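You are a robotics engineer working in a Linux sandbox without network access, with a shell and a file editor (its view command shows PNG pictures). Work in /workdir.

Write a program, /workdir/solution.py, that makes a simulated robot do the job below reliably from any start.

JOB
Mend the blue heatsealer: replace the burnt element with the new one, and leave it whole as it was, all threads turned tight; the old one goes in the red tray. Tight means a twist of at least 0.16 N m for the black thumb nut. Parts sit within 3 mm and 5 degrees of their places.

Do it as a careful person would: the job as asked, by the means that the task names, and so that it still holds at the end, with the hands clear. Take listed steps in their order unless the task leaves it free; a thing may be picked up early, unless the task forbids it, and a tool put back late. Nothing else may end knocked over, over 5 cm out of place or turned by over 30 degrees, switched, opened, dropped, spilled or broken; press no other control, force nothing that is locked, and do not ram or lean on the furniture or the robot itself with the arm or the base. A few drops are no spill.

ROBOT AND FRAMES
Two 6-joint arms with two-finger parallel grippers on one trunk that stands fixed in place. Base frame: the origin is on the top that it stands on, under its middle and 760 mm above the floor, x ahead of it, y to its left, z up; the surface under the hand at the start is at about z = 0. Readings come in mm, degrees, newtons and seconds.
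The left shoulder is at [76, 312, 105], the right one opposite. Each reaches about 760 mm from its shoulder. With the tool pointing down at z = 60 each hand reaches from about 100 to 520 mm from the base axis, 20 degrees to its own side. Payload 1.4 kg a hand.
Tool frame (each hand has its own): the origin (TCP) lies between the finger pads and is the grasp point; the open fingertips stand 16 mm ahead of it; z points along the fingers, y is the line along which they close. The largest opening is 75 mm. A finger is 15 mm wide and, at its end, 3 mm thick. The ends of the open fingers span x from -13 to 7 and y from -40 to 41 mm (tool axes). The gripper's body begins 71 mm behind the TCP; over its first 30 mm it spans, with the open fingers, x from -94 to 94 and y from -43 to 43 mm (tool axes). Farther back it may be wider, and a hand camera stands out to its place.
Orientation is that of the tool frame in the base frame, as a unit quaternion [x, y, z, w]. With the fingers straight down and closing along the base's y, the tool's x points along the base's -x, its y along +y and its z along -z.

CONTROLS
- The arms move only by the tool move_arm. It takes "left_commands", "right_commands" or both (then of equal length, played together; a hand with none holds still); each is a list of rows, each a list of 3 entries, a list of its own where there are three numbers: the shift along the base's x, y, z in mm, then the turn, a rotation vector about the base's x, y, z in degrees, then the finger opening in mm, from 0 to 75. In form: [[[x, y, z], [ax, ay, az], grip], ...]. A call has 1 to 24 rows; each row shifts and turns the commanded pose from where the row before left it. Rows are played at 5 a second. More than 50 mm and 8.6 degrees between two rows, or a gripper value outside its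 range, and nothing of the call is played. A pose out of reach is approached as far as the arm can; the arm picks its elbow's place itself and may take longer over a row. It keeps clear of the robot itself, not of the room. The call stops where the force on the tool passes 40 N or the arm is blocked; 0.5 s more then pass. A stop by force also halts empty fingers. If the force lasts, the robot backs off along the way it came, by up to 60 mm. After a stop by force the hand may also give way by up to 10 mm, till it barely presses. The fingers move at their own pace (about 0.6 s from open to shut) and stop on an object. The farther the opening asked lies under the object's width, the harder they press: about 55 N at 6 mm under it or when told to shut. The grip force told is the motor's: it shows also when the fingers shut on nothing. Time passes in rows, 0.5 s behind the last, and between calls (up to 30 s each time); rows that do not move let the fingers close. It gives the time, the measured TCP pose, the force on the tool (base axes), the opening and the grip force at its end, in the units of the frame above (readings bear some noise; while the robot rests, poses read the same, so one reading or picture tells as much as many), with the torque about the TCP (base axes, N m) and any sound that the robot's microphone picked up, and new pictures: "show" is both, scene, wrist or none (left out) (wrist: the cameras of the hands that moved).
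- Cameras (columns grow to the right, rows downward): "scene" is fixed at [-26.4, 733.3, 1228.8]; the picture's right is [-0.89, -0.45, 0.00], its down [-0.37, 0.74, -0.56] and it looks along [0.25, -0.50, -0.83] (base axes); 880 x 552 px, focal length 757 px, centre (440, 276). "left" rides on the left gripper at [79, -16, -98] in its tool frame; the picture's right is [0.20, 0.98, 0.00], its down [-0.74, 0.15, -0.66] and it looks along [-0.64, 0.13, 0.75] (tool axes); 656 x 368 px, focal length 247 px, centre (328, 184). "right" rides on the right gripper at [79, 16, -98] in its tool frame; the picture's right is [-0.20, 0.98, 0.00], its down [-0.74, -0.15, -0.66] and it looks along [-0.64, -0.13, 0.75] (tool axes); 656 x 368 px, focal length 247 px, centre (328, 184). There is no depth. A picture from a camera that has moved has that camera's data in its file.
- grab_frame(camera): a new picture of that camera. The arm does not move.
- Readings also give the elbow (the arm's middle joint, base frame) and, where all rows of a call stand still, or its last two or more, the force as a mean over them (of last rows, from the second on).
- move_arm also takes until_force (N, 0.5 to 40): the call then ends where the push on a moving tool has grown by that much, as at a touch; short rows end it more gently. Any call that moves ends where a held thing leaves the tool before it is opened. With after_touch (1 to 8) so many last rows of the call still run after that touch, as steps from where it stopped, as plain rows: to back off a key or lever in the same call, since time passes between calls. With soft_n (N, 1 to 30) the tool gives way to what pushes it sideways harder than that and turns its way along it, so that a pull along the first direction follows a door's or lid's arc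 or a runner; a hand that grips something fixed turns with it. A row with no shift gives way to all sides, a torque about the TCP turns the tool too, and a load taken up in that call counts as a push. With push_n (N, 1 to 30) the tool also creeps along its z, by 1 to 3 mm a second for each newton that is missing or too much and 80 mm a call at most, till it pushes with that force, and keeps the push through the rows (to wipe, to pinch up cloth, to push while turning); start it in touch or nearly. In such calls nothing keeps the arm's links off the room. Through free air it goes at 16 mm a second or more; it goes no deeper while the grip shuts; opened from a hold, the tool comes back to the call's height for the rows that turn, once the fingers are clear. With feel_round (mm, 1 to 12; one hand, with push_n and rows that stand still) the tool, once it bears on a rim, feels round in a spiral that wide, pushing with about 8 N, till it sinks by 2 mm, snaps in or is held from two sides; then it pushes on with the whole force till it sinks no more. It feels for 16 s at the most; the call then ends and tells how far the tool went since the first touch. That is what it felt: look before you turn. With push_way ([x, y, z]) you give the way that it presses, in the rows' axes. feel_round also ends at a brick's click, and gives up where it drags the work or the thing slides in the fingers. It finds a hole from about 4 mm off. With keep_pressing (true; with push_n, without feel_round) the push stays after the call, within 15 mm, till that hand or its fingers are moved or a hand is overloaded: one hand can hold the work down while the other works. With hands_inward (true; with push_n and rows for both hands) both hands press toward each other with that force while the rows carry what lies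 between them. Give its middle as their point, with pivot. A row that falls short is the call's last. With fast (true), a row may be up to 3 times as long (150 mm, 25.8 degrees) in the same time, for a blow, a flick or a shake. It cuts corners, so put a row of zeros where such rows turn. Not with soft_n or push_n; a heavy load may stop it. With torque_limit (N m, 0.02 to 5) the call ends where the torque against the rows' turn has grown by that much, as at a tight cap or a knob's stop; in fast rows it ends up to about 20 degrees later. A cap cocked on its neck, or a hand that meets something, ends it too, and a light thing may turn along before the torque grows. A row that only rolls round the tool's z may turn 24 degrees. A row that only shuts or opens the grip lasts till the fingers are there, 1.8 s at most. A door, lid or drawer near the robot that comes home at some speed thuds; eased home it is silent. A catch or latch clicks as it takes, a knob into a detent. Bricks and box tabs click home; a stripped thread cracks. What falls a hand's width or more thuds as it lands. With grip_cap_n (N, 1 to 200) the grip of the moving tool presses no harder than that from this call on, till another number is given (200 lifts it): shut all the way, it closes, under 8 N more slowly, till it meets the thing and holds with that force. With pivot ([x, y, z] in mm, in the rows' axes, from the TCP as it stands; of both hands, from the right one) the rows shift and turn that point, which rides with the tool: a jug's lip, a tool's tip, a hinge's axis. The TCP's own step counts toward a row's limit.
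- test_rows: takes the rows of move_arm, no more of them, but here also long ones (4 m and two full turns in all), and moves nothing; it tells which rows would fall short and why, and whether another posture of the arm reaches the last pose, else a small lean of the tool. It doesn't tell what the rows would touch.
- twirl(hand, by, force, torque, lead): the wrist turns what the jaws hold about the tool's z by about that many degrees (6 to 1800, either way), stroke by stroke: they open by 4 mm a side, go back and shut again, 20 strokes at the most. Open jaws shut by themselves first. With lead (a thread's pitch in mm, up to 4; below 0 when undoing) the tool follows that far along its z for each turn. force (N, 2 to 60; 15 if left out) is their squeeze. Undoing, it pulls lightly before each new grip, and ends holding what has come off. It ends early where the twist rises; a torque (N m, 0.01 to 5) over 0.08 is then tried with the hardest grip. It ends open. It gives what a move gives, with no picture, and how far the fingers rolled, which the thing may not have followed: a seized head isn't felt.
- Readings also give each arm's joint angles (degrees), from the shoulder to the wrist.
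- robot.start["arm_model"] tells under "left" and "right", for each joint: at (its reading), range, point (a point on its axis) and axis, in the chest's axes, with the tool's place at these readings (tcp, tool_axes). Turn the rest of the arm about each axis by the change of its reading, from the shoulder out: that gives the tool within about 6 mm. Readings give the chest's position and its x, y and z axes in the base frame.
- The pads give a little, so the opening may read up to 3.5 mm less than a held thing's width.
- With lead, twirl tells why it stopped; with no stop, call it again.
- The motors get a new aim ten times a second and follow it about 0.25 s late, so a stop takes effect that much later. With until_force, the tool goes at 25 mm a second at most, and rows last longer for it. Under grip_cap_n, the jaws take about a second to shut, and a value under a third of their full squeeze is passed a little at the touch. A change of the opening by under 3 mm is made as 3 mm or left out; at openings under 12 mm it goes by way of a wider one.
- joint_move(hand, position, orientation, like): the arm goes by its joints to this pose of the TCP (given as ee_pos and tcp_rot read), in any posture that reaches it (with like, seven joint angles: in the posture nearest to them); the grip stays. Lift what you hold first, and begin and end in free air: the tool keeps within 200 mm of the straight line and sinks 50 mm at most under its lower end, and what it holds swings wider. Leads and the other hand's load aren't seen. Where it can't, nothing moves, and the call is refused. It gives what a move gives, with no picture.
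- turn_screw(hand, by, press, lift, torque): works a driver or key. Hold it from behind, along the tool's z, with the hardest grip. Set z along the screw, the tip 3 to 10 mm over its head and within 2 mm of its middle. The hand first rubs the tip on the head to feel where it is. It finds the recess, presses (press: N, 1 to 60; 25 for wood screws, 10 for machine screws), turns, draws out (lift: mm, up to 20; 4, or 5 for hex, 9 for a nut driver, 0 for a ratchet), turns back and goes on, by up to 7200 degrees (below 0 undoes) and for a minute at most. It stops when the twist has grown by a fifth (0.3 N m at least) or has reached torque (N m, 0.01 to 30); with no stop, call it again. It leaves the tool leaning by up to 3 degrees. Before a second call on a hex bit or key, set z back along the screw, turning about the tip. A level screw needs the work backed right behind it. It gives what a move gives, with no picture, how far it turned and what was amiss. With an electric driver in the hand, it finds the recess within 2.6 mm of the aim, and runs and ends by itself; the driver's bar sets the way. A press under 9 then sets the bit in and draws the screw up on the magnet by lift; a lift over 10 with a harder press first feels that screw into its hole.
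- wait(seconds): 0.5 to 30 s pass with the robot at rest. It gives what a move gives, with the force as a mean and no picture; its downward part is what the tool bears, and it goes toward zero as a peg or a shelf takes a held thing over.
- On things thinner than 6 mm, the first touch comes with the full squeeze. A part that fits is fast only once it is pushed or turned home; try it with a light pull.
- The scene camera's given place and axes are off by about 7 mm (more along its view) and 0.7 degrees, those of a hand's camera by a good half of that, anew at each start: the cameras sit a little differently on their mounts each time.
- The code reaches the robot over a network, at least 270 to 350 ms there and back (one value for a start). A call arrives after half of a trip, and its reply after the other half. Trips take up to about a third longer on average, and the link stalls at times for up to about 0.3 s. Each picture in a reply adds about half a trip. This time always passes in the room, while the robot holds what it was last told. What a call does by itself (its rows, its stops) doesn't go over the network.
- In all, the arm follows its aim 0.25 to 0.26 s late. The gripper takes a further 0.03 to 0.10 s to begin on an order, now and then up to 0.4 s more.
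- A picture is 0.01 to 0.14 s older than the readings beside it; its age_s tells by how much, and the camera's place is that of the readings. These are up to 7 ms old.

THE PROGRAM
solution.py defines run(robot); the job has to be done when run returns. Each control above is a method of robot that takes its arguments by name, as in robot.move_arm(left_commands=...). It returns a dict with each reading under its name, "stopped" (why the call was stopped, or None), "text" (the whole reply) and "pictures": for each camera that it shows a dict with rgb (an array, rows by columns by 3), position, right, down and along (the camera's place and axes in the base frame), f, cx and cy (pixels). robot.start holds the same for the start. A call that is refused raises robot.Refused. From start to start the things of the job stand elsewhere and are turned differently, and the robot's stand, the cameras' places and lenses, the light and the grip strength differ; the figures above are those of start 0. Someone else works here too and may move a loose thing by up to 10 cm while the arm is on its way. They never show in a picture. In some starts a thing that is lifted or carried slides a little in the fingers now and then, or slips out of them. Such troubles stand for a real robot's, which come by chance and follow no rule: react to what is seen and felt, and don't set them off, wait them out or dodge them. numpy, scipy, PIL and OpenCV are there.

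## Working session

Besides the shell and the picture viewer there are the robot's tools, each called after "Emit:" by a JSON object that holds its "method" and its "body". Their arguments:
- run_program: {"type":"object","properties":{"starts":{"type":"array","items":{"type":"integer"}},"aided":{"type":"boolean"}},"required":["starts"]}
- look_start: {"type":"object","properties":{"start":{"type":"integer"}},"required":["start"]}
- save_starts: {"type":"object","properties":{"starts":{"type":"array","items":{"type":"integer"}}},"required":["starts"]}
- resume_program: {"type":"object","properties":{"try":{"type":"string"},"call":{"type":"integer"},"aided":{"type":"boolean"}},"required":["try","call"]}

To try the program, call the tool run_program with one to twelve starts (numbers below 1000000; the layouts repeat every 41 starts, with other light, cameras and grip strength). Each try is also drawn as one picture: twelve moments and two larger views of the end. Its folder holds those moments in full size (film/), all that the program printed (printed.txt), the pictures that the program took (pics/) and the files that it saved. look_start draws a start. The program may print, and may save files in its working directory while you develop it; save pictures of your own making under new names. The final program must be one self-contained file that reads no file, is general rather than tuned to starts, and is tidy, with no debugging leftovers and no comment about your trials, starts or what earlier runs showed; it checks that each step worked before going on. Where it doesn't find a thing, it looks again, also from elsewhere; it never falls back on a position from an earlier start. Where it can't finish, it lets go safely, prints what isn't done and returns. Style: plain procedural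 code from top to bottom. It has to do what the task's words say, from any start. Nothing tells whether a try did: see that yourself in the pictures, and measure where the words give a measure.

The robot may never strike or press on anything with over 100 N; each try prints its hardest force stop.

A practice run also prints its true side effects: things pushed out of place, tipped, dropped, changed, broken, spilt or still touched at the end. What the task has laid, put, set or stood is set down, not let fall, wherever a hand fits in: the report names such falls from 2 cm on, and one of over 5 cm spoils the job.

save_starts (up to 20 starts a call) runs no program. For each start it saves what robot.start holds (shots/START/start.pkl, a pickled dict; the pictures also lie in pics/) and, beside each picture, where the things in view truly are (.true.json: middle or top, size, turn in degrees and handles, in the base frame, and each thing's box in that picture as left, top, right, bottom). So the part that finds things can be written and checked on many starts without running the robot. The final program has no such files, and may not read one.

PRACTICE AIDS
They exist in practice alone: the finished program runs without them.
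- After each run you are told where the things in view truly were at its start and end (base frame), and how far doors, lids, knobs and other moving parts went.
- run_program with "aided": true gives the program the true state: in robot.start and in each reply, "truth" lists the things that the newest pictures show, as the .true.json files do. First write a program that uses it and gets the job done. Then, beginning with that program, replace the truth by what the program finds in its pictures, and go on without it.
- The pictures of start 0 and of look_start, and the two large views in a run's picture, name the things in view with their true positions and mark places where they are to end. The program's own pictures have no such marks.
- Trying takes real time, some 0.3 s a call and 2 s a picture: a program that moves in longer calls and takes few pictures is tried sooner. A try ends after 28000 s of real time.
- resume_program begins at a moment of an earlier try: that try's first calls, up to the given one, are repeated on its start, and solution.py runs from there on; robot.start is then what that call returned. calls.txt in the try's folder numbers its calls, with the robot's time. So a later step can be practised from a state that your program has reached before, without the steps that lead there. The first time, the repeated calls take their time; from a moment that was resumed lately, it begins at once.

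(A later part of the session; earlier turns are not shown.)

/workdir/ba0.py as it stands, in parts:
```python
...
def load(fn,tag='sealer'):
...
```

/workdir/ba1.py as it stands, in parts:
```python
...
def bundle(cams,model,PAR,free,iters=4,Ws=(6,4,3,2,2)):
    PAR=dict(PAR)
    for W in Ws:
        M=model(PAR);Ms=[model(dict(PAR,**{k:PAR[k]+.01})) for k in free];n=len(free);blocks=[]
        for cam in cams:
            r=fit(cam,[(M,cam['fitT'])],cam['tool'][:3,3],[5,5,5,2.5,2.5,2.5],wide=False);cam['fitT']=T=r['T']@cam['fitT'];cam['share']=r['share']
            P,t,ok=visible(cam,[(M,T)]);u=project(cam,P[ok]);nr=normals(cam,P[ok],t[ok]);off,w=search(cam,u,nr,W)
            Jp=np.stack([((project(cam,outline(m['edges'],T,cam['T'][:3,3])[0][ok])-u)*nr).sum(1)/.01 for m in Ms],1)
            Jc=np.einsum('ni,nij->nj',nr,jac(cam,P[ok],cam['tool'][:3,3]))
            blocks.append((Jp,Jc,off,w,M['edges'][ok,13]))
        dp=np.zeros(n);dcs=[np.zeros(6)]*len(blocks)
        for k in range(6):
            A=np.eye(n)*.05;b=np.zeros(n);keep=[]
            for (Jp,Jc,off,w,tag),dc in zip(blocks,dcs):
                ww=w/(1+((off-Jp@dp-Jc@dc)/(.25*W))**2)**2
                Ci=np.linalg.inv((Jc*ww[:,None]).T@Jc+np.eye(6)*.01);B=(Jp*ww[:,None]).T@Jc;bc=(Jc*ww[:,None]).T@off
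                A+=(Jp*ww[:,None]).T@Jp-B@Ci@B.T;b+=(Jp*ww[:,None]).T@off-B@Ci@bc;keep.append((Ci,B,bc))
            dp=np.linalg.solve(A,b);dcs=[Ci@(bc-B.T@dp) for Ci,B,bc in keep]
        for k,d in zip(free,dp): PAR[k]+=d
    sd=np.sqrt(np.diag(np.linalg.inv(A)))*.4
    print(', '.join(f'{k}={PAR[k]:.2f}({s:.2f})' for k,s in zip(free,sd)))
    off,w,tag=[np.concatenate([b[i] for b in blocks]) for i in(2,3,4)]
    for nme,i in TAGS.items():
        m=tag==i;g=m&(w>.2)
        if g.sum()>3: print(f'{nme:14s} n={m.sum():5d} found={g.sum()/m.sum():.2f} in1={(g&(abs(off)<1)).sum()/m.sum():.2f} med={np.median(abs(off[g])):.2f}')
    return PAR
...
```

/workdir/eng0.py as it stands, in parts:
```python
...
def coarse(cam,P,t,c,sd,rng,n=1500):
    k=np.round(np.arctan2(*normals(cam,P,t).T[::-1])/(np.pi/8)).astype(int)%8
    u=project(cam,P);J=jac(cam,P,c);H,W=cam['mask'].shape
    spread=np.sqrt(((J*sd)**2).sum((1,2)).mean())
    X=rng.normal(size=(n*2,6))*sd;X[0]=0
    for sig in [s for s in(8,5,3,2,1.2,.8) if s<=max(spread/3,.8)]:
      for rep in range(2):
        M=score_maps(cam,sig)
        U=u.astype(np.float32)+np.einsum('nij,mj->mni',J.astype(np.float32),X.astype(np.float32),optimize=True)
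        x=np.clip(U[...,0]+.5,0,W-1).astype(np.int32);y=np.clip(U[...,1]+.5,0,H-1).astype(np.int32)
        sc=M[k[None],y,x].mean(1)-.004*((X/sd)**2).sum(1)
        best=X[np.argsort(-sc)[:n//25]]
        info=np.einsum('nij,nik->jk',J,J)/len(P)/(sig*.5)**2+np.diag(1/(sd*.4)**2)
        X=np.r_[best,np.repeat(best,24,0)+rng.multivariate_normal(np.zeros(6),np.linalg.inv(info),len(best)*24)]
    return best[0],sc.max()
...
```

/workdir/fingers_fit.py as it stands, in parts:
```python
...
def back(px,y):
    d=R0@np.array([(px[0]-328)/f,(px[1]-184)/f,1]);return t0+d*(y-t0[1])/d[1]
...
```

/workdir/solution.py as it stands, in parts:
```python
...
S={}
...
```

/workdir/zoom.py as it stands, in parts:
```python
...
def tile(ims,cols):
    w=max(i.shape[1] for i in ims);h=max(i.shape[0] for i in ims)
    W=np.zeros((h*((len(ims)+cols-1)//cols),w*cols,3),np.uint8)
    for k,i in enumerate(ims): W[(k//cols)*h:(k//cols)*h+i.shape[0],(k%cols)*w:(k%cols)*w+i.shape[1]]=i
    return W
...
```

```bash
cd /workdir; df -h . | tail -1; mkdir -p src; cat > src/a_geom.py <<'E'
"""Mend the blue heatsealer: swap its burnt element for the new one.

The hand cameras are matched against edge models of the sealer and its parts. That gives the
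parts' poses and, from the sealer, the gap between each arm's readings and its true pose.
Lengths are in mm and angles in degrees. A pose is a 4 x 4 matrix in the base frame. A twist is
a shift and a rotation vector about a given point.
"""
import cv2
import numpy as np
from scipy.spatial.transform import Rotation

EX, EY, EZ = np.eye(3)
ORIGIN = np.zeros(3)


class Trouble(Exception):
    """A step did not work."""


# ---------------------------------------------------------------- geometry

def rot(vector):
    return cv2.Rodrigues(np.radians(np.asarray(vector, float)))[0]


def rotvec(R):
    return Rotation.from_matrix(R).as_rotvec(degrees=True)


def pose(place=ORIGIN, R=np.eye(3)):
    T = np.eye(4)
    T[:3, :3], T[:3, 3] = R, place
    return T


def flat(x, y, z=0.0, yaw=0.0):
    return pose((x, y, z), rot(EZ * yaw))


def inv(T):
    return pose(-T[:3, :3].T @ T[:3, 3], T[:3, :3].T)


def apply(T, points):
    return np.asarray(points) @ T[:3, :3].T + T[:3, 3]


def unit(v):
    return v / np.maximum(np.linalg.norm(v, axis=-1, keepdims=True), 1e-9)


def twist(x, centre):
    R = rot(x[3:])
    return pose(centre + x[:3] - R @ centre, R)


def gap(A, B):
    """The twist about B's origin that takes pose B to pose A."""
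    return np.r_[A[:3, 3] - B[:3, 3], rotvec(A[:3, :3] @ B[:3, :3].T)]


def raised(T, height):
    return pose(EZ * height) @ T


def yaw_of(T):
    return np.degrees(np.arctan2(T[1, 0], T[0, 0]))


def tilt_of(T):
    return np.degrees(np.arccos(np.clip(T[2, 2], -1, 1)))


def wrap(angle, period=360.0):
    return (angle + period / 2) % period - period / 2

E
cat > src/b_model.py <<'E'

# ---------------------------------------------------------------- shapes
# An edge sample is a row: point, tangent, the normals of its two faces, radius of its rounding.
# A solid hides edges: a box or an upright cylinder, given by its lowest and highest corner.

def line(a, b, n1, n2, radius=0.0, step=4.0):
    a, b = np.array(a, float), np.array(b, float)
    count = max(3, int(np.linalg.norm(b - a) / step))
    along = (np.arange(count)[:, None] + 0.5) / count
    return np.c_[a + (b - a) * along, np.tile(np.r_[unit(b - a), n1, n2, radius], (count, 1))]


def ring(centre, radius, count, facing=EZ, outward=1):
    angle = np.arange(count) * 2 * np.pi / count
    out = np.c_[np.cos(angle), np.sin(angle), 0 * angle]
    return np.c_[centre + radius * out, np.cross(EZ, out), np.tile(facing, (count, 1)), outward * out, 0 * angle]


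def rectangle(x, y, z, outward=1):
    return np.concatenate([np.r_[line((-x, s * y, z), (x, s * y, z), EZ, outward * s * EY),
                                 line((s * x, -y, z), (s * x, y, z), EZ, outward * s * EX, step=1.5)]
                           for s in (-1, 1)])


def shaft(x, radius, low, high):
    return np.concatenate([line((x, 0, low), (x, 0, high), a * EX, b * EY, radius, 1.5)
                           for a in (-1, 1) for b in (-1, 1)])


def box(x, y, low, high, x0=0.0, y0=0.0):
    return "box", np.array([x0 - x, y0 - y, low]), np.array([x0 + x, y0 + y, high])


def cylinder(radius, low, high, x0=0.0):
    return ("cylinder",) + box(radius, radius, low, high, x0)[1:]


def shape(edges, solids):
    return {"edges": np.concatenate(edges), "solids": solids}


STUD_X, PIN_X, DECK = 114.0, 90.0, 60.0


def body_shape():
    """x runs toward the hinge and y toward the label; the origin is on the table under the element."""
    r = 5.6
    x0, x1, y, low, high = -132.9 + r, 185.0, 40.1 - r, 4.4 + r, DECK - r
    edges = [line((x0, -y, high), (x0, y, high), EZ, -EX, r, 3), line((x0, -y, low), (x0, y, low), -EZ, -EX, r)]
    for s in (-1, 1):
        edges += [line((x0, s * y, high), (x1, s * y, high), EZ, s * EY, r),
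                  line((x0, s * y, low), (x1, s * y, low), -EZ, s * EY, r, 8),
                  line((x0, s * y, low), (x0, s * y, high), -EX, s * EY, r, 3)]
    edges += [line((-3.1, 40.3, z), (91.3, 40.3, z), EY, EY) for z in (15.4, 46.1)]
    edges += [line((x, 40.3, 15.4), (x, 40.3, 46.1), EY, EY, step=3) for x in (-3.1, 91.3)]
    return shape(edges, [box(160, 38.3, 6, 58.3, 29), box(156, 34.5, 50, DECK, 29)])


def frame_shape():
    edges, solids = [rectangle(100, 10.1, 3, -1)], []
    for s in (-1, 1):
        edges += [line((s * 127, -24, 3), (s * 127, 24, 3), EZ, s * EX, step=2.5),
                  line((-70, s * 24, 11.9), (70, s * 24, 11.9), EZ, s * EY),
                  line((-70, s * 21.7, 11.9), (70, s * 21.7, 11.9), EZ, -s * EY, step=8)]
        for e in (-1, 1):
            edges += [line((e * 70, s * 24, 3), (e * 127, s * 24, 3), EZ, s * EY),
                      line((e * 69.7, s * 24, 3), (e * 69.7, s * 24, 12), e * EX, s * EY, step=2)]
        solids += [box(70, 1.15, 0, 11.9, 0, s * 22.85), box(127, 6.95, 0, 3, 0, s * 17.05),
                   box(13.5, 24, 0, 3, s * 113.5)]
    return shape(edges, solids)


def cover_shape():
    return shape([rectangle(84, 8.5, 10)], [box(84, 8.5, 0, 10), box(84, 20, 0, 2)])


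def element_shape():
    edges = [rectangle(97.8, 6, 7.5)] + [ring((s * PIN_X, 0, 7.5), 2.7, 12, outward=-1) for s in (-1, 1)]
    return shape(edges, [box(97.8, 6, 0, 7.5)])


def nut_shape():
    edges = [ring((0, 0, 16), 12.25, 32), ring((0, 0, 5.3), 12.25, 32, -EZ), ring((0, 0, 16), 2.55, 12, outward=-1),
             shaft(0, 12.4, 6, 15)]
    return shape(edges, [cylinder(12.25, 5.3, 16), cylinder(7.5, 0, 5.3)])


SHAPES = {"sealer": body_shape(), "burnt element": element_shape(), "new element": element_shape(),
          "cover": cover_shape(), "frame": frame_shape(), "end nut": nut_shape(), "hinge nut": nut_shape()}
SEATS = {"burnt element": flat(0, 0, DECK), "new element": flat(0, 0, DECK), "cover": flat(0, 0, DECK),
         "frame": flat(0, 0, DECK + 2), "end nut": flat(-STUD_X, 0, DECK + 5), "hinge nut": flat(STUD_X, 0, DECK + 5)}

# The outlines of the right hand's shut fingers as its camera sees them, and that camera's mount,
# in the tool frame. The left hand is the mirror image.
FINGERS = (np.array([[4.71, -25.37, -64.17], [6.81, -23.08, -49.73], [6.56, -7.8, -12.49], [6.37, -3.14, 14.93],
                     [5.56, -0.56, 14.81], [-6.05, -0.04, 13.17], [-48.35, -2.47, -34.11]]),
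           np.array([[-57.63, 2.34, -45.32], [-9.05, -0.79, 9.75], [4.55, -0.19, 16.2], [6.26, 2.29, 15.25],
                     [6.35, 7.22, -12.55], [6.31, 24.94, -54.71], [6.17, 24.97, -62.33], [-41.98, 24.05, -63.06]]))
MOUNT = pose((78.62, 16.3, -98.21), rot((-29.499, -36.235, 96.816)))

E
cat > src/c_vision.py <<'E'

# ---------------------------------------------------------------- edge matching

def project(view, points):
    local = (points - view["pose"][:3, 3]) @ view["pose"][:3, :3]
    return local[..., :2] / np.maximum(local[..., 2:], 1.0) * view["f"] + view["centre"]


def make_view(picture, camera_pose):
    rgb = picture["rgb"]
    image = np.sqrt(rgb.astype(np.float32) + 8) * 16
    return {"rgb": rgb, "image": cv2.GaussianBlur(image, (0, 0), 0.6), "pose": camera_pose, "f": picture["f"],
            "centre": np.array([picture["cx"], picture["cy"]]) - 0.5,
            "mask": np.zeros(rgb.shape[:2], bool), "maps": {}}


def edge_maps(view, blur):
    """Edge strength in eight directions, spread by blur pixels."""
    maps = view["maps"]
    if not maps:
        image = cv2.GaussianBlur(view["image"], (0, 0), 0.8)
        gx, gy = cv2.Sobel(image, -1, 1, 0) / 8, cv2.Sobel(image, -1, 0, 1) / 8
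        xx, xy, yy = (gx * gx).sum(2), (gx * gy).sum(2), (gy * gy).sum(2)
        strength, angle = (xx + yy) / (xx + yy + 36) * ~view["mask"], 0.5 * np.arctan2(2 * xy, xx - yy)
        maps[0] = [(strength * np.cos(angle - k * np.pi / 8) ** 8).astype(np.float32) for k in range(8)]
    if blur not in maps:
        maps[blur] = np.stack([cv2.GaussianBlur(m, (0, 0), blur) for m in maps[0]]) * np.sqrt(1 + blur ** 2 / 2)
    return maps[blur]


def outline(edges, T, eye):
    """The points and tangents of the edges of a shape at pose T, and which of them face the eye."""
    points, radius = apply(T, edges[:, :3]), edges[:, 12]
    tangents, n1, n2 = [edges[:, i:i + 3] @ T[:3, :3].T for i in (3, 6, 9)]
    sight = unit(eye - points)
    side = unit(np.cross(tangents, sight))
    side *= np.sign((side * (n1 + n2)).sum(1))[:, None]
    points = points + radius[:, None] * unit(side + sight * (radius / np.linalg.norm(eye - points, axis=1))[:, None])
    a, b = (n1 * unit(eye - points)).sum(1), (n2 * unit(eye - points)).sum(1)
    return points, tangents, np.where(radius > 0, a * b < 0, np.maximum(a, b) > 0.03)


def hidden(points, eye, items):
    behind = np.zeros(len(points), bool)
    for form, T in items:
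        start = apply(inv(T), eye)
        ray = apply(inv(T), points) - start + 1e-9
        length = np.linalg.norm(ray, axis=1)
        for kind, low, high in form["solids"]:
            a, b = (low - start) / ray, (high - start) / ray
            enter, leave = np.minimum(a, b).max(1), np.maximum(a, b).min(1)
            if kind == "cylinder":
                off, square = start[:2] - (low + high)[:2] / 2, (ray[:, :2] ** 2).sum(1)
                middle = -ray[:, :2] @ off / square
                half = np.sqrt(np.maximum(middle ** 2 - (off @ off - (high[0] - low[0]) ** 2 / 4) / square, 0))
                enter, leave = np.maximum(enter, middle - half), np.minimum(leave, middle + half)
            behind |= (np.minimum(leave, 1) - np.maximum(enter, 0)) * length > 0.5
    return behind


def in_picture(view, points):
    u = project(view, points)
    height, width = view["mask"].shape
    inside = (u > 3).all(-1) & (u < (width - 4, height - 4)).all(-1)
    inside &= (points - view["pose"][:3, 3]) @ view["pose"][:3, 2] > 15
    inside[inside] = ~view["mask"][u[inside][:, 1].astype(int), u[inside][:, 0].astype(int)]
    return inside


def visible_edges(view, items, others=()):
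    """Points of the items' edges that the view should show, with their normals in the picture."""
    eye = view["pose"][:3, 3]
    points, tangents, seen = map(np.concatenate, zip(*[outline(form["edges"], T, eye) for form, T in items]))
    seen &= in_picture(view, points)
    seen[seen] = ~hidden(points[seen], eye, list(items) + list(others))
    points, tangents = points[seen], tangents[seen]
    along = unit(project(view, points + 0.1 * tangents) - project(view, points))
    return points, np.c_[along[:, 1], -along[:, 0]]


def pixel_rates(view, points, centre):
    """How the points move in the picture under a twist about centre."""
    R = view["pose"][:3, :3]
    local = (points - view["pose"][:3, 3]) @ R
    rates = np.zeros((len(points), 2, 3))
    rates[:, 0, 0] = rates[:, 1, 1] = 1 / local[:, 2]
    rates[:, :, 2] = -local[:, :2] / local[:, 2:] ** 2
    rates = view["f"] * rates @ R.T
    return np.concatenate([rates, np.radians(np.cross((points - centre)[:, None], rates))], 2)


def rough_twist(view, points, normals, centre, spread, rng):
    """Random search, from blurred to sharp, for the twist that lays the edges on the picture's."""
    way = np.round(np.arctan2(normals[:, 1], normals[:, 0]) * 8 / np.pi).astype(int) % 8
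    u, rates = project(view, points).astype(np.float32), pixel_rates(view, points, centre).astype(np.float32)
    height, width = view["mask"].shape
    reach = np.sqrt(((rates * spread) ** 2).sum((1, 2)).mean())
    stiffness = np.einsum("nij,nik->jk", rates, rates) / len(points)
    trials = np.r_[np.zeros((1, 6)), rng.normal(size=(3000, 6)) * spread]
    for blur in np.repeat([b for b in (8, 5, 3, 2, 1.2, 0.8) if b <= max(reach / 3, 0.8)], 2):
        at = u + 0.5 + np.einsum("nij,mj->mni", rates, trials.astype(np.float32), optimize=True)
        x, y = np.clip(at[..., 0], 0, width - 1).astype(int), np.clip(at[..., 1], 0, height - 1).astype(int)
        score = edge_maps(view, blur)[way, y, x].mean(1) - 0.004 * ((trials / spread) ** 2).sum(1)
        best = trials[np.argsort(-score)[:60]]
        scatter = np.linalg.inv(stiffness / (blur / 2) ** 2 + np.diag(1 / (0.4 * spread) ** 2))
        trials = np.r_[best, np.repeat(best, 24, 0) + rng.multivariate_normal(np.zeros(6), scatter, 60 * 24)]
    return best[0]


def profiles(image, u, normals, reach):
    """Differences across the edge at half-pixel steps along each normal."""
    steps = np.arange(-reach - 1, reach + 1.01, 0.5)
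    along, total = np.c_[-normals[:, 1], normals[:, 0]], 0
    for k in (-1, 0, 1):
        at = (u[:, None] + steps[:, None] * normals[:, None] + k * along[:, None]).astype(np.float32)
        total = total + cv2.remap(image, at[..., 0], at[..., 1], cv2.INTER_LINEAR, borderMode=cv2.BORDER_REPLICATE)
    return (total[:, 2:] - total[:, :-2]) / 3, steps[2:-2]


def nearest_peaks(slopes, steps):
    """Offset and weight of the strong, near peak in each profile."""
    a, b, c = slopes[:, :-2], slopes[:, 1:-1], slopes[:, 2:]
    peak = (b >= a) & (b > c) & (b > 4)
    pick = np.arange(len(b)), (peak * np.sqrt(np.abs(b)) * np.exp(-1.4 * (steps / steps[-1]) ** 2)).argmax(1)
    a, b, c = a[pick], b[pick], c[pick]
    offsets = steps[pick[1]] + 0.25 * np.clip((a - c) / np.minimum(a - 2 * b + c, -1e-6), -1, 1)
    return offsets, peak[pick] * b * b / (b * b + 100)


def robust_step(rates, offsets, weights, x, spread, reach):
    step = np.zeros(len(x))
    for _ in range(4):
        weighted = rates.T * weights / (1 + ((offsets - rates @ step) / (0.22 * reach)) ** 2) ** 2
        information = weighted @ rates + np.diag(1 / spread ** 2)
        step = np.linalg.solve(information, weighted @ offsets - x / spread ** 2)
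    matched = (np.abs(offsets - rates @ step) < 1) & (weights > 0.2)
    return step, np.linalg.inv(information), matched


def fit(view, items, centre, spread, others=(), tries=1):
    """Move the items as one body, by about spread at most, so that their edges match the view.

    Gives the move, its twist and covariance, and the share and count of the edge points matched.
    """
    spread, rng = np.array(spread, float), np.random.default_rng(0)
    best = {"move": np.eye(4), "twist": np.zeros(6), "cov": np.diag(spread ** 2), "share": 0.0, "count": 0, "score": -9}
    for attempt in range(tries + 1):
        x = np.zeros(6)
        for stage in ("wide", "narrow")[:2 * (attempt > 0)] + (4, 3, 3, 2, 2, 2):
            points, normals = visible_edges(view, [(form, twist(x, centre) @ T) for form, T in items], others)
            if len(points) < 12:
                break
            if isinstance(stage, str):
                some = rng.permutation(len(points))[:300]
                x = x + rough_twist(view, points[some], normals[some], centre + x[:3],
                                    spread if stage == "wide" else spread / 3, rng)
                continue
            slopes, steps = profiles(view["image"], project(view, points), normals, stage)
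            offsets, weights = nearest_peaks(np.linalg.norm(slopes, axis=2), steps)
            rates = np.einsum("ni,nij->nj", normals, pixel_rates(view, points, centre + x[:3]))
            step, cov, matched = robust_step(rates, offsets, weights, x, spread, stage)
            x = x + step
        else:
            score = (matched * weights).mean() - 0.003 * ((x / spread) ** 2).sum()
            if score > best["score"]:
                best = {"move": twist(x, centre), "twist": x, "cov": cov, "share": matched.mean(),
                        "count": int(matched.sum()), "score": score}
    return best


def mount_pose(hand, error):
    T = MOUNT @ twist(error, ORIGIN)
    return T if hand == "right" else np.diag([1.0, -1, 1, 1]) @ T @ np.diag([-1.0, 1, 1, 1])


def finger_mask(hand, view, mount, opening):
    half = opening / 2
    parts = (np.r_[FINGERS[0], [[-60, 0, -66], [6, -26, -72]]] - EY * half, np.r_[FINGERS[1], [[-60, 0, -66]]] + EY * half,
             np.array([[-50, -70, -62], [-50, 70, -62], [20, 70, -95], [20, -70, -95]]),
             np.array([[-10, -27, -62], [-10, 45, -62], [10, 45, -80], [10, -27, -80]]) - EY * half)
    mask = np.zeros(view["mask"].shape, np.uint8)
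    for corners in parts:
        u = project(dict(view, pose=mount), corners * (1, 1 if hand == "right" else -1, 1))
        cv2.fillPoly(mask, [np.round(u).astype(np.int32)], 1)
    return cv2.dilate(mask, np.ones((7, 7), np.uint8)) > 0


def fit_mount(hand, picture, opening):
    """Find how the camera sits on the hand from the outline of the dark fingers."""
    view = make_view(picture, MOUNT)
    light = view["image"].max(2)
    light = light if hand == "right" else light[:, ::-1].copy()
    rows = np.concatenate([line(a, b, EZ, EZ, step=2) for finger, s in zip(FINGERS, (-1, 1))
                           for a, b in zip(finger[:-1] + s * EY * opening / 2, finger[1:] + s * EY * opening / 2)])
    rows = rows[project(view, rows[:, :3])[:, 1] < 295]
    spread, error = np.array([2.3, 2.3, 4.6, 0.25, 0.25, 0.25]), np.zeros(6)

    def pixels(x, shift=0.0):
        return project(dict(view, pose=mount_pose("right", x)), rows[:, :3] + shift * rows[:, 3:6])

    for reach in (30, 24, 16, 10, 6, 4, 3, 2, 2):
        u = pixels(error)
        normals = unit(pixels(error, 0.1) - u)[:, ::-1] * (1, -1)
        offsets, weights = nearest_peaks(*profiles(light, u, normals, reach))
        rates = np.stack([((pixels(error + 0.01 * e) - u) * normals).sum(1) / 0.01 for e in np.eye(6)], 1)
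        step, _, matched = robust_step(rates, offsets, weights, error, 2 * spread, reach * (1 + (reach > 5)))
        error = error + step
    return mount_pose(hand, error), matched.mean()

E
cat > src/d_arm.py <<'E'

# ---------------------------------------------------------------- arms
# A hand's joints are kept as its readings give them. The true tool pose is the read one plus an
# error that is learnt from the pictures as a Gaussian process over the joints.

JOINTS = [0, 1, 3, 4, 5, 6]
FRICTION_LAG = np.array([0.28, 0.72, 0.62, 0.35, 0.32, 0.42])
JOINT_PLAY = 0.15
world = {}


def chain(arm, q):
    """The read tool pose at joints q, its rates by the joints, and a point on each joint's axis."""
    T, axes, points = pose(arm["chest"]), [], []
    for axis, point, turn in zip(arm["axes"], arm["points"], q - arm["zero"]):
        axes.append(T[:3, :3] @ axis)
        points.append(apply(T, point))
        T = T @ twist(np.r_[ORIGIN, axis * turn], point)
    T, axes, points = T @ arm["tool"], np.array(axes), np.array(points)
    return T, np.c_[np.radians(np.cross(axes, T[:3, 3] - points)), axes].T, points


def solve(arm, T, q):
    """Joints for a read pose, regardless of their limits; None where the arm is too short."""
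    for _ in range(30):
        at, rates, _ = chain(arm, q)
        miss = gap(T, at)
        if np.abs(miss).max() < 0.005:
            return q
        step = np.linalg.solve(rates.T @ rates + 1e-4 * np.eye(6), rates.T @ miss)
        q = q + step * min(1.0, 25 / np.abs(step).max())
    return None


def error_terms(arm, q, play):
    T, rates, _ = chain(arm, q)
    lever = np.radians(np.cross(np.eye(3), T[:3, 3] - arm["foot"])).T
    foot = np.block([[10 * np.eye(3), 1.2 * lever], [np.zeros((3, 3)), 1.2 * np.eye(3)]])
    tool = np.kron(np.diag([0.7, 0.3]), T[:3, :3])
    basis = np.c_[2 * rates, 0.015 * rates * (q - (30 * np.sign(q[0]), 20, 80, 70, 90, 0)), 0.1 * rates * play, foot, tool]
    return {"q": q, "pose": T, "rates": rates, "basis": basis, "travel": arm["travel"] + np.abs(q - arm["q"])}


def error_kernel(a, b):
    joint = (0.12 ** 2 * np.exp(-((a["q"] - b["q"]) ** 2).sum() / 1800)
             + 0.08 ** 2 * np.exp(-np.abs(a["travel"] - b["travel"])))
    return a["basis"] @ b["basis"].T + (a["rates"] * joint) @ b["rates"].T


def arm_error(arm, q):
    terms = error_terms(arm, q, np.clip(arm["play"] + (q - arm["q"]) / JOINT_PLAY, -1, 1))
    return sum((error_kernel(terms, seen) @ seen["weight"] for seen in arm["seen"]), np.zeros(6)), terms


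def true_pose(arm, q=None):
    error, terms = arm_error(arm, arm["q"] if q is None else q)
    return twist(error, terms["pose"][:3, 3]) @ terms["pose"]


def learn(arm, T, cov):
    """Take in that the tool truly is at pose T now."""
    new = error_terms(arm, arm["q"], arm["play"])
    new.update(error=gap(T, new["pose"]), noise=cov + np.diag([0.1] * 3 + [0.05] * 3) ** 2)
    seen = arm["seen"] = arm["seen"][:8] + arm["seen"][8:][-40:] + [new]
    K = np.block([[error_kernel(a, b) + (a["noise"] if a is b else 0) for b in seen] for a in seen])
    for one, weight in zip(seen, np.linalg.solve(K, np.concatenate([s["error"] for s in seen])).reshape(-1, 6)):
        one["weight"] = weight


def joints_for(arm, T, margin=1.5, rounds=3):
    """Joint readings at which the tool truly is at pose T; None if that is out of reach."""
    offset = T[:2, 3] - arm["foot"][:2]
    q = np.array([np.degrees(np.arctan2(offset[1], offset[0])) * arm["axes"][0][2], 25, 80, 70, 90, 0])
    q = solve(arm, T, q)
    for _ in range(rounds):
        if q is None:
            return None
        error = arm_error(arm, q)[0]
        q = solve(arm, pose(T[:3, 3] - error[:3], rot(-error[3:]) @ T[:3, :3]), q)
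    if q is None or (q < arm["range"][:, 0] + margin).any() or (q > arm["range"][:, 1] - margin).any():
        return None
    return q


def take_readings(reply):
    for arm in world["arms"].values():
        hand = arm["hand"]
        T = pose(reply[hand + "_ee_pos"], Rotation.from_quat(reply[hand + "_tcp_rot"]).as_matrix())
        q = solve(arm, T, np.array(reply[hand + "_joint angles"])[JOINTS])
        step = q - arm.get("q", q)
        arm.update(q=q, opening=reply[hand + "_opening"], force=np.array(reply[hand + "_contact_force"]),
                   torque=np.array(reply[hand + "_torque"]), squeeze=reply[hand + "_grip_force"],
                   play=np.clip(arm["play"] + step / JOINT_PLAY, -1, 1), travel=arm["travel"] + np.abs(step))


def set_up(robot):
    world.clear()
    world.update(robot=robot, arms={}, poses={}, fitted=[])
    for hand in ("left", "right"):
        model, chest = robot.start["arm_model"][hand], np.array(robot.start["chest position"])
        axes, points = unit(np.array(model["axis"])[JOINTS]), np.array(model["point"])[JOINTS]
        tool = pose(model["tcp"], Rotation.from_matrix(np.array(model["tool_axes"]).T).as_matrix())
        world["arms"][hand] = {
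            "hand": hand, "chest": chest, "axes": axes, "points": points, "tool": tool, "foot": chest + points[0],
            "zero": np.array(model["at"])[JOINTS], "range": np.array(model["range"])[JOINTS], "seen": [],
            "play": np.zeros(6), "travel": np.zeros(6), "sag": np.zeros(6), "mount": mount_pose(hand, np.zeros(6)),
            "grip": 75.0, "held": None}
    take_readings(robot.start)
    for arm in world["arms"].values():
        arm["command"] = arm["q"]


def send(arm, commands, grip=None, **options):
    """Play one row for each set of joint commands."""
    arm["grip"] = arm["grip"] if grip is None else float(grip)
    commands = np.clip(commands, arm["range"][:, 0] + 0.6, arm["range"][:, 1] - 0.6)
    for first in range(0, len(commands), 24):
        poses = [chain(arm, q)[0] for q in [arm["command"], *commands[first:first + 24]]]
        steps = [gap(b, a) for a, b in zip(poses, poses[1:])]
        rows = [[step[:3].tolist(), step[3:].tolist(), arm["grip"]] for step in steps]
        reply = world["robot"].move_arm(**{arm["hand"] + "_commands": rows}, **options)
        take_readings(reply)
        arm["command"] = commands[first:first + 24][-1]
        if reply["stopped"] or "out of reach" in reply["text"]:
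            arm["command"] = arm["q"]
            break
    return reply


def drive(arm, stops, pace=30.0, free=True, **options):
    """Go through the joint stops, each joint's command leading by what its friction holds it back."""
    commands, q, lag = [], arm["q"], arm["command"] - arm["q"]
    for stop in stops:
        way = stop - q
        lead = arm["sag"] + np.sign(way) * FRICTION_LAG
        lag = np.where(np.abs(way) > 0.04, lead, lag)
        start, last = q, commands[-1] if commands else arm["command"]
        move = chain(arm, (q + stop) / 2)[1] @ (stop + lag - last)
        count = int(1 + max(np.linalg.norm(move[:3]) / pace, np.linalg.norm(move[3:]) / min(6.5, pace / 3)))
        commands += [start + way * k / count + lag for k in range(1, count + 1)]
        q = stop
    before = stops[-2] if len(stops) > 1 else arm["q"]
    reply = send(arm, np.array(commands), **options)
    if free and not reply["stopped"]:
        moved = arm["q"] - before
        sag = arm["command"] - arm["q"] - np.sign(way) * FRICTION_LAG
        arm["sag"] = np.where(np.abs(way) > 0.04, np.clip(sag, -1, 1), arm["sag"])
    return reply


def look(arm):
    reply = send(arm, arm["command"][None], show="wrist")
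    view = make_view(reply["pictures"][arm["hand"]], true_pose(arm) @ arm["mount"])
    view["mask"] = finger_mask(arm["hand"], view, arm["mount"], arm["opening"])
    return view


def hand_pose(place, heading, pitch=0.0, roll=0.0):
    """Fingers down, the camera looking toward heading; pitch leans the fingers toward heading."""
    return pose(place, rot(EZ * heading) @ rot(-EY * pitch) @ rot(EX * roll) @ np.diag([-1.0, 1, -1]))


def go(arm, *poses, **options):
    stops = [joints_for(arm, T) for T in poses]
    if any(q is None for q in stops):
        raise Trouble("the %s hand cannot reach a pose" % arm["hand"])
    return drive(arm, stops, **options)


def items_of(names):
    return [(SHAPES[name], world["poses"][name]) for name in names]


def sight_sealer(arm, view, spread=(1.5, 1.5, 1.5, 0.6, 0.6, 0.6), tries=1):
    """Match the sealer with what is fitted to it, and correct the arm's error and the view by that."""
    tool = true_pose(arm)
    found = fit(view, items_of(["sealer"] + world["fitted"]), tool[:3, 3], spread, tries=tries)
    if found["share"] > 0.6:
        learn(arm, inv(found["move"]) @ tool, found["cov"])
        view["pose"] = true_pose(arm) @ arm["mount"]
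    return found

E
cat > dev.py <<'E'

# ======== development only
import pickle, time, os
np.set_printoptions(suppress=True, precision=2, linewidth=170)
DEV={'n':0,'calls':0,'log':[]}
def truth(robot,name):
    return [x for x in robot.start['truth'] if x['name']==name]
def overlay(view,items,others=(),tag=''):
    z=cv2.resize(view['rgb'][...,::-1],None,fx=2,fy=2,interpolation=cv2.INTER_CUBIC)
    for k,it in enumerate(items):
        P,n=visible_edges(view,[it],[i for i in items if i is not it]+list(others))
        for p in project(view,P): cv2.circle(z,tuple(((p+.5)*2).astype(int)),1,[(0,255,0),(0,0,255),(255,255,0),(255,0,255)][k%4],-1)
    cv2.putText(z,tag,(5,725),0,.6,(0,255,255),2)
    return z
_look=look
def look(arm):
    v=_look(arm);DEV['n']+=1;v['n']=DEV['n']
    os.makedirs('looks',exist_ok=True)
    pickle.dump(dict(png=cv2.imencode('.png',v['rgb'])[1],pose=v['pose'],f=v['f'],hand=arm['hand'],mount=arm['mount'],opening=arm['opening'],q=arm['q'],play=arm['play'],read=chain(arm,arm['q'])[0],
       poses=dict(world['poses']),fitted=list(world['fitted']),held=arm['held'],call=DEV['calls']),open('looks/%03d.pkl'%v['n'],'wb'))
    return v
class Counter:
    def __init__(s,robot): s.r=robot;s.start=robot.start;s.Refused=robot.Refused
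    def __getattr__(s,k):
        f=getattr(s.r,k)
        def g(*a,**kw):
            DEV['calls']+=1;r=f(*a,**kw);DEV['last']=r
            if r.get('stopped'): print('   [call %d %s stopped: %s]'%(DEV['calls'],k,r['stopped']))
            return r
        return g
def checkpoint(name):
    print('== checkpoint',name,'call',DEV['calls'],'look',DEV['n'],'t',DEV['last'].get('time'))
    pickle.dump(({k:v for k,v in world.items() if k!='robot'},{k:DEV[k] for k in('n','calls')}),open('ck_%s.pkl'%name,'wb'))
def restore(robot,fn):
    w,d=pickle.load(open(fn,'rb'));world.clear();world.update(w,robot=robot);DEV.update(d)
E
cat > main.py <<'E'
def run(robot):
    robot=Counter(robot);set_up(robot);arm=world['arms']['right']
    c=truth(robot,'clamp frame')[0]['centre'];S=flat(c[0],c[1],0,90)
    world['poses']['sealer']=S;world['fitted']=['burnt element','cover','frame','end nut','hinge nut']
    for n in world['fitted']: world['poses'][n]=S@SEATS[n]
    go(arm,hand_pose((300,-280,160),0,10),hand_pose((c[0]-90,c[1]-60,170),10,15))
    v=look(arm);arm['mount'],sh=fit_mount('right',dict(rgb=v['rgb'],f=v['f'],cx=328,cy=184),arm['opening']);print('mount',gap(arm['mount'],MOUNT),sh)
    v=look(arm);f=sight_sealer(arm,v,(6,6,6,2.5,2.5,2.5),3);print(f['twist'],f['share'])
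    for T in [S@hand_pose((-100,0,130),0,15),S@hand_pose((-114,0,120),-60,5),S@hand_pose((-40,0,110),0,20)]:
        go(arm,T);v=look(arm);f=sight_sealer(arm,v,(3,3,3,1,1,1));print(f['twist'],f['share'])
    rng=np.random.default_rng(0)
    T0=S@hand_pose((-45,0,105),0,20)
    for k in range(8):
        T=twist(rng.normal(size=6)*[2,2,2,.3,.3,.3],T0[:3,3])@T0
        print('target',k)
        for it in range(5):
            q=joints_for(arm,T);e0=q-arm['q'];drive(arm,[q])
            print('   want',e0,'left',q-arm['q'],'miss',gap(true_pose(arm),T),'sag',arm['sag'])
        v=look(arm);f=sight_sealer(arm,v);print('  vis',f['twist'],round(f['share'],2),np.sqrt(np.diag(f['cov'])))
    for k in range(8):
        T=twist(rng.normal(size=6)*[2,2,2,.3,.3,.3],T0[:3,3])@T0
        q=joints_for(arm,T);n=[8,16][k%2]
        amp=np.linspace(2.5,.3,n)*(-1)**np.arange(n)
        send(arm,np.array([q+a*FRICTION_LAG for a in amp]+[q]))
        print('dither',n,'left',q-arm['q'],'miss',gap(chain(arm,arm['q'])[0],chain(arm,q)[0]))
        v=look(arm);f=sight_sealer(arm,v);print('  vis',f['twist'],round(f['share'],2))
E
cat > build.sh <<'E'
cat src/*.py dev.py main.py > solution.py
E
sh build.sh; python3 -c "import solution"
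```

```text
/dev/vda        252G  1.7G   80G   2% /
```

Emit:
{"method": "run_program", "body": {"starts": [8], "aided": true}}

```text
start 8: the program crashed; ended at 81 s after 60 calls; force stops 0; side effects: none; picture: runs/005_start8/film.png
truly, at the start (base frame, mm): element middle [210.0, -230.0, 18.0], turned -90.0 degrees; brown element cover middle [350.0, -62.0, 65.0], turned -90.0 degrees; clamp frame middle [350.0, -62.0, 68.0], turned -90.0 degrees; black thumb nut middle [350.0, 52.0, 73.0], turned -90.0 degrees; black thumb nut middle [350.0, -176.0, 73.0], turned -90.0 degrees; burnt element middle [350.0, -62.0, 64.0], turned -90.0 degrees; scrap tray top [390.0, -370.0, 4.0], turned 0.0 degrees; red tray middle [390.0, -370.0, 11.0], turned 0.0 degrees; leaflet middle [542.0, -80.0, 133.0], turned -97.0 degrees; blue heatsealer middle [344.0, 54.0, 167.0], turned -90.0 degrees; bead basin middle [726.0, 306.0, 36.0], turned -84.0 degrees; bag of mixed beads middle [726.0, 306.0, 20.0], turned 90.0 degrees; bag of mixed beads middle [737.0, 324.0, 55.0], turned 140.0 degrees; cream flask middle [722.0, 472.0, 73.0], turned 90.0 degrees; filled white mailer middle [377.0, 741.0, 23.0], turned 90.0 degrees
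truly, at the end (base frame, mm): element middle [210.0, -230.0, 18.0], turned -90.0 degrees; brown element cover middle [350.0, -62.0, 65.0], turned -90.0 degrees; clamp frame middle [350.0, -62.0, 68.0], turned -90.0 degrees; black thumb nut middle [350.0, 52.0, 73.0], turned -90.0 degrees; black thumb nut middle [350.0, -176.0, 73.0], turned -90.0 degrees; burnt element middle [350.0, -62.0, 64.0], turned -90.0 degrees; scrap tray top [390.0, -370.0, 4.0], turned 0.0 degrees; blue heatsealer middle [344.0, 54.0, 167.0], turned -90.0 degrees; leaflet middle [542.0, -80.0, 133.0], turned -97.0 degrees; red tray middle [390.0, -370.0, 11.0], turned 0.0 degrees; bead basin middle [726.0, 306.0, 36.0], turned -84.0 degrees; bag of mixed beads middle [726.0, 306.0, 20.0], turned 90.0 degrees; bag of mixed beads middle [737.0, 324.0, 55.0], turned 140.0 degrees; cream flask middle [722.0, 472.0, 73.0], turned 90.0 degrees; filled white mailer middle [377.0, 741.0, 23.0], turned 90.0 degrees
2 -0.31  0.47 -0.07] sag [-0.08 -0.56  0.12 -0.23 -0.06 -0.13]
   want [-0.11 -0.34  0.22 -0.5  -0.01 -0.07] left [ 0.02  0.47 -0.24  0.48 -0.34  0.21] miss [ 1.55 -0.46  1.63  0.12 -0.83  0.04] sag [-0.07 -0.09 -0.12  0.25 -0.06  0.08]
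   want [ 0.02  0.52 -0.25  0.52 -0.38  0.22] left [ 0.18 -0.26  0.44 -0.52 -0.06 -0.05] miss [ 0.08 -0.55  0.43 -0.23  0.27 -0.1 ] sag [-0.07 -0.35  0.32 -0.27 -0.12  0.03]
  vis [ 0.09  0.07 -0.1   0.02  0.03  0.05] 0.96 [0.16 0.16 0.2  0.08 0.19 0.04]
target 7
   want [-0.02  1.61 -1.63  0.71 -0.08 -0.39] left [ 0.02  0.06 -0.45  0.63  0.12  0.04] miss [ 0.43  0.5  -1.55  0.22 -0.14  0.04] sag [-0.07 -0.29 -0.13  0.36 -0.    0.07]
   want [ 0.09  0.06 -0.45  0.63  0.16  0.06] left [-0.17 -0.13  0.28 -0.16 -0.21 -0.11] miss [ 0.74 -0.15  0.52 -0.16 -0.07 -0.1 ] sag [-0.24 -0.41  0.15  0.2  -0.21 -0.05]
   want [-0.17 -0.15  0.29 -0.18 -0.23 -0.11] left [ 0.12  0.13 -0.15  0.08  0.14  0.27] miss [-0.18 -0.1  -0.03  0.12 -0.05  0.21] sag [-0.12 -0.28  0.    0.27 -0.07  0.23]
   want [ 0.15  0.13 -0.15  0.08  0.16  0.35] left [-0.25  0.01  0.01 -0.2  -0.32 -0.44] miss [-0.75 -0.76 -0.07 -0.34  0.13 -0.39] sag [-0.37 -0.27  0.01  0.07 -0.38 -0.22]
   want [-0.35  0.01  0.01 -0.2  -0.35 -0.54] left [ 0.17 -0.22  0.2   0.03  0.15  0.37] miss [ 1.48  0.1  -0.13  0.15 -0.07  0.21] sag [-0.2  -0.27  0.01  0.1  -0.23  0.16]
  vis [ 0.14 -0.3  -0.41 -0.02 -0.05 -0.06] 0.96 [0.15 0.16 0.19 0.08 0.19 0.04]
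dither 8 left [ 0.09 -0.17 -0.09  0.12 -0.    0.04] miss [ 0.46 -0.42 -1.38 -0.08  0.1  -0.06]
  vis [-0.14 -0.12  0.03  0.02 -0.11  0.08] 0.93
Traceback (most recent call last):
  File "solution.py", line 626, in run
    send(arm,np.array([q+a*FRICTION_LAG for a in amp]+[q]))
    ~~~~^^^^^^^^^^^^^^^^^^^^^^^^^^^^^^^^^^^^^^^^^^^^^^^^^^^
  File "solution.py", line 506, in send
    reply = world["robot"].move_arm(**{arm["hand"] + "_commands": rows}, **options)
  File "solution.py", line 594, in g
    DEV['calls']+=1;r=f(*a,**kw);DEV['last']=r
                      ~^^^^^^^^^
Refused: row 2 steps farther than a row can; nothing moved
```

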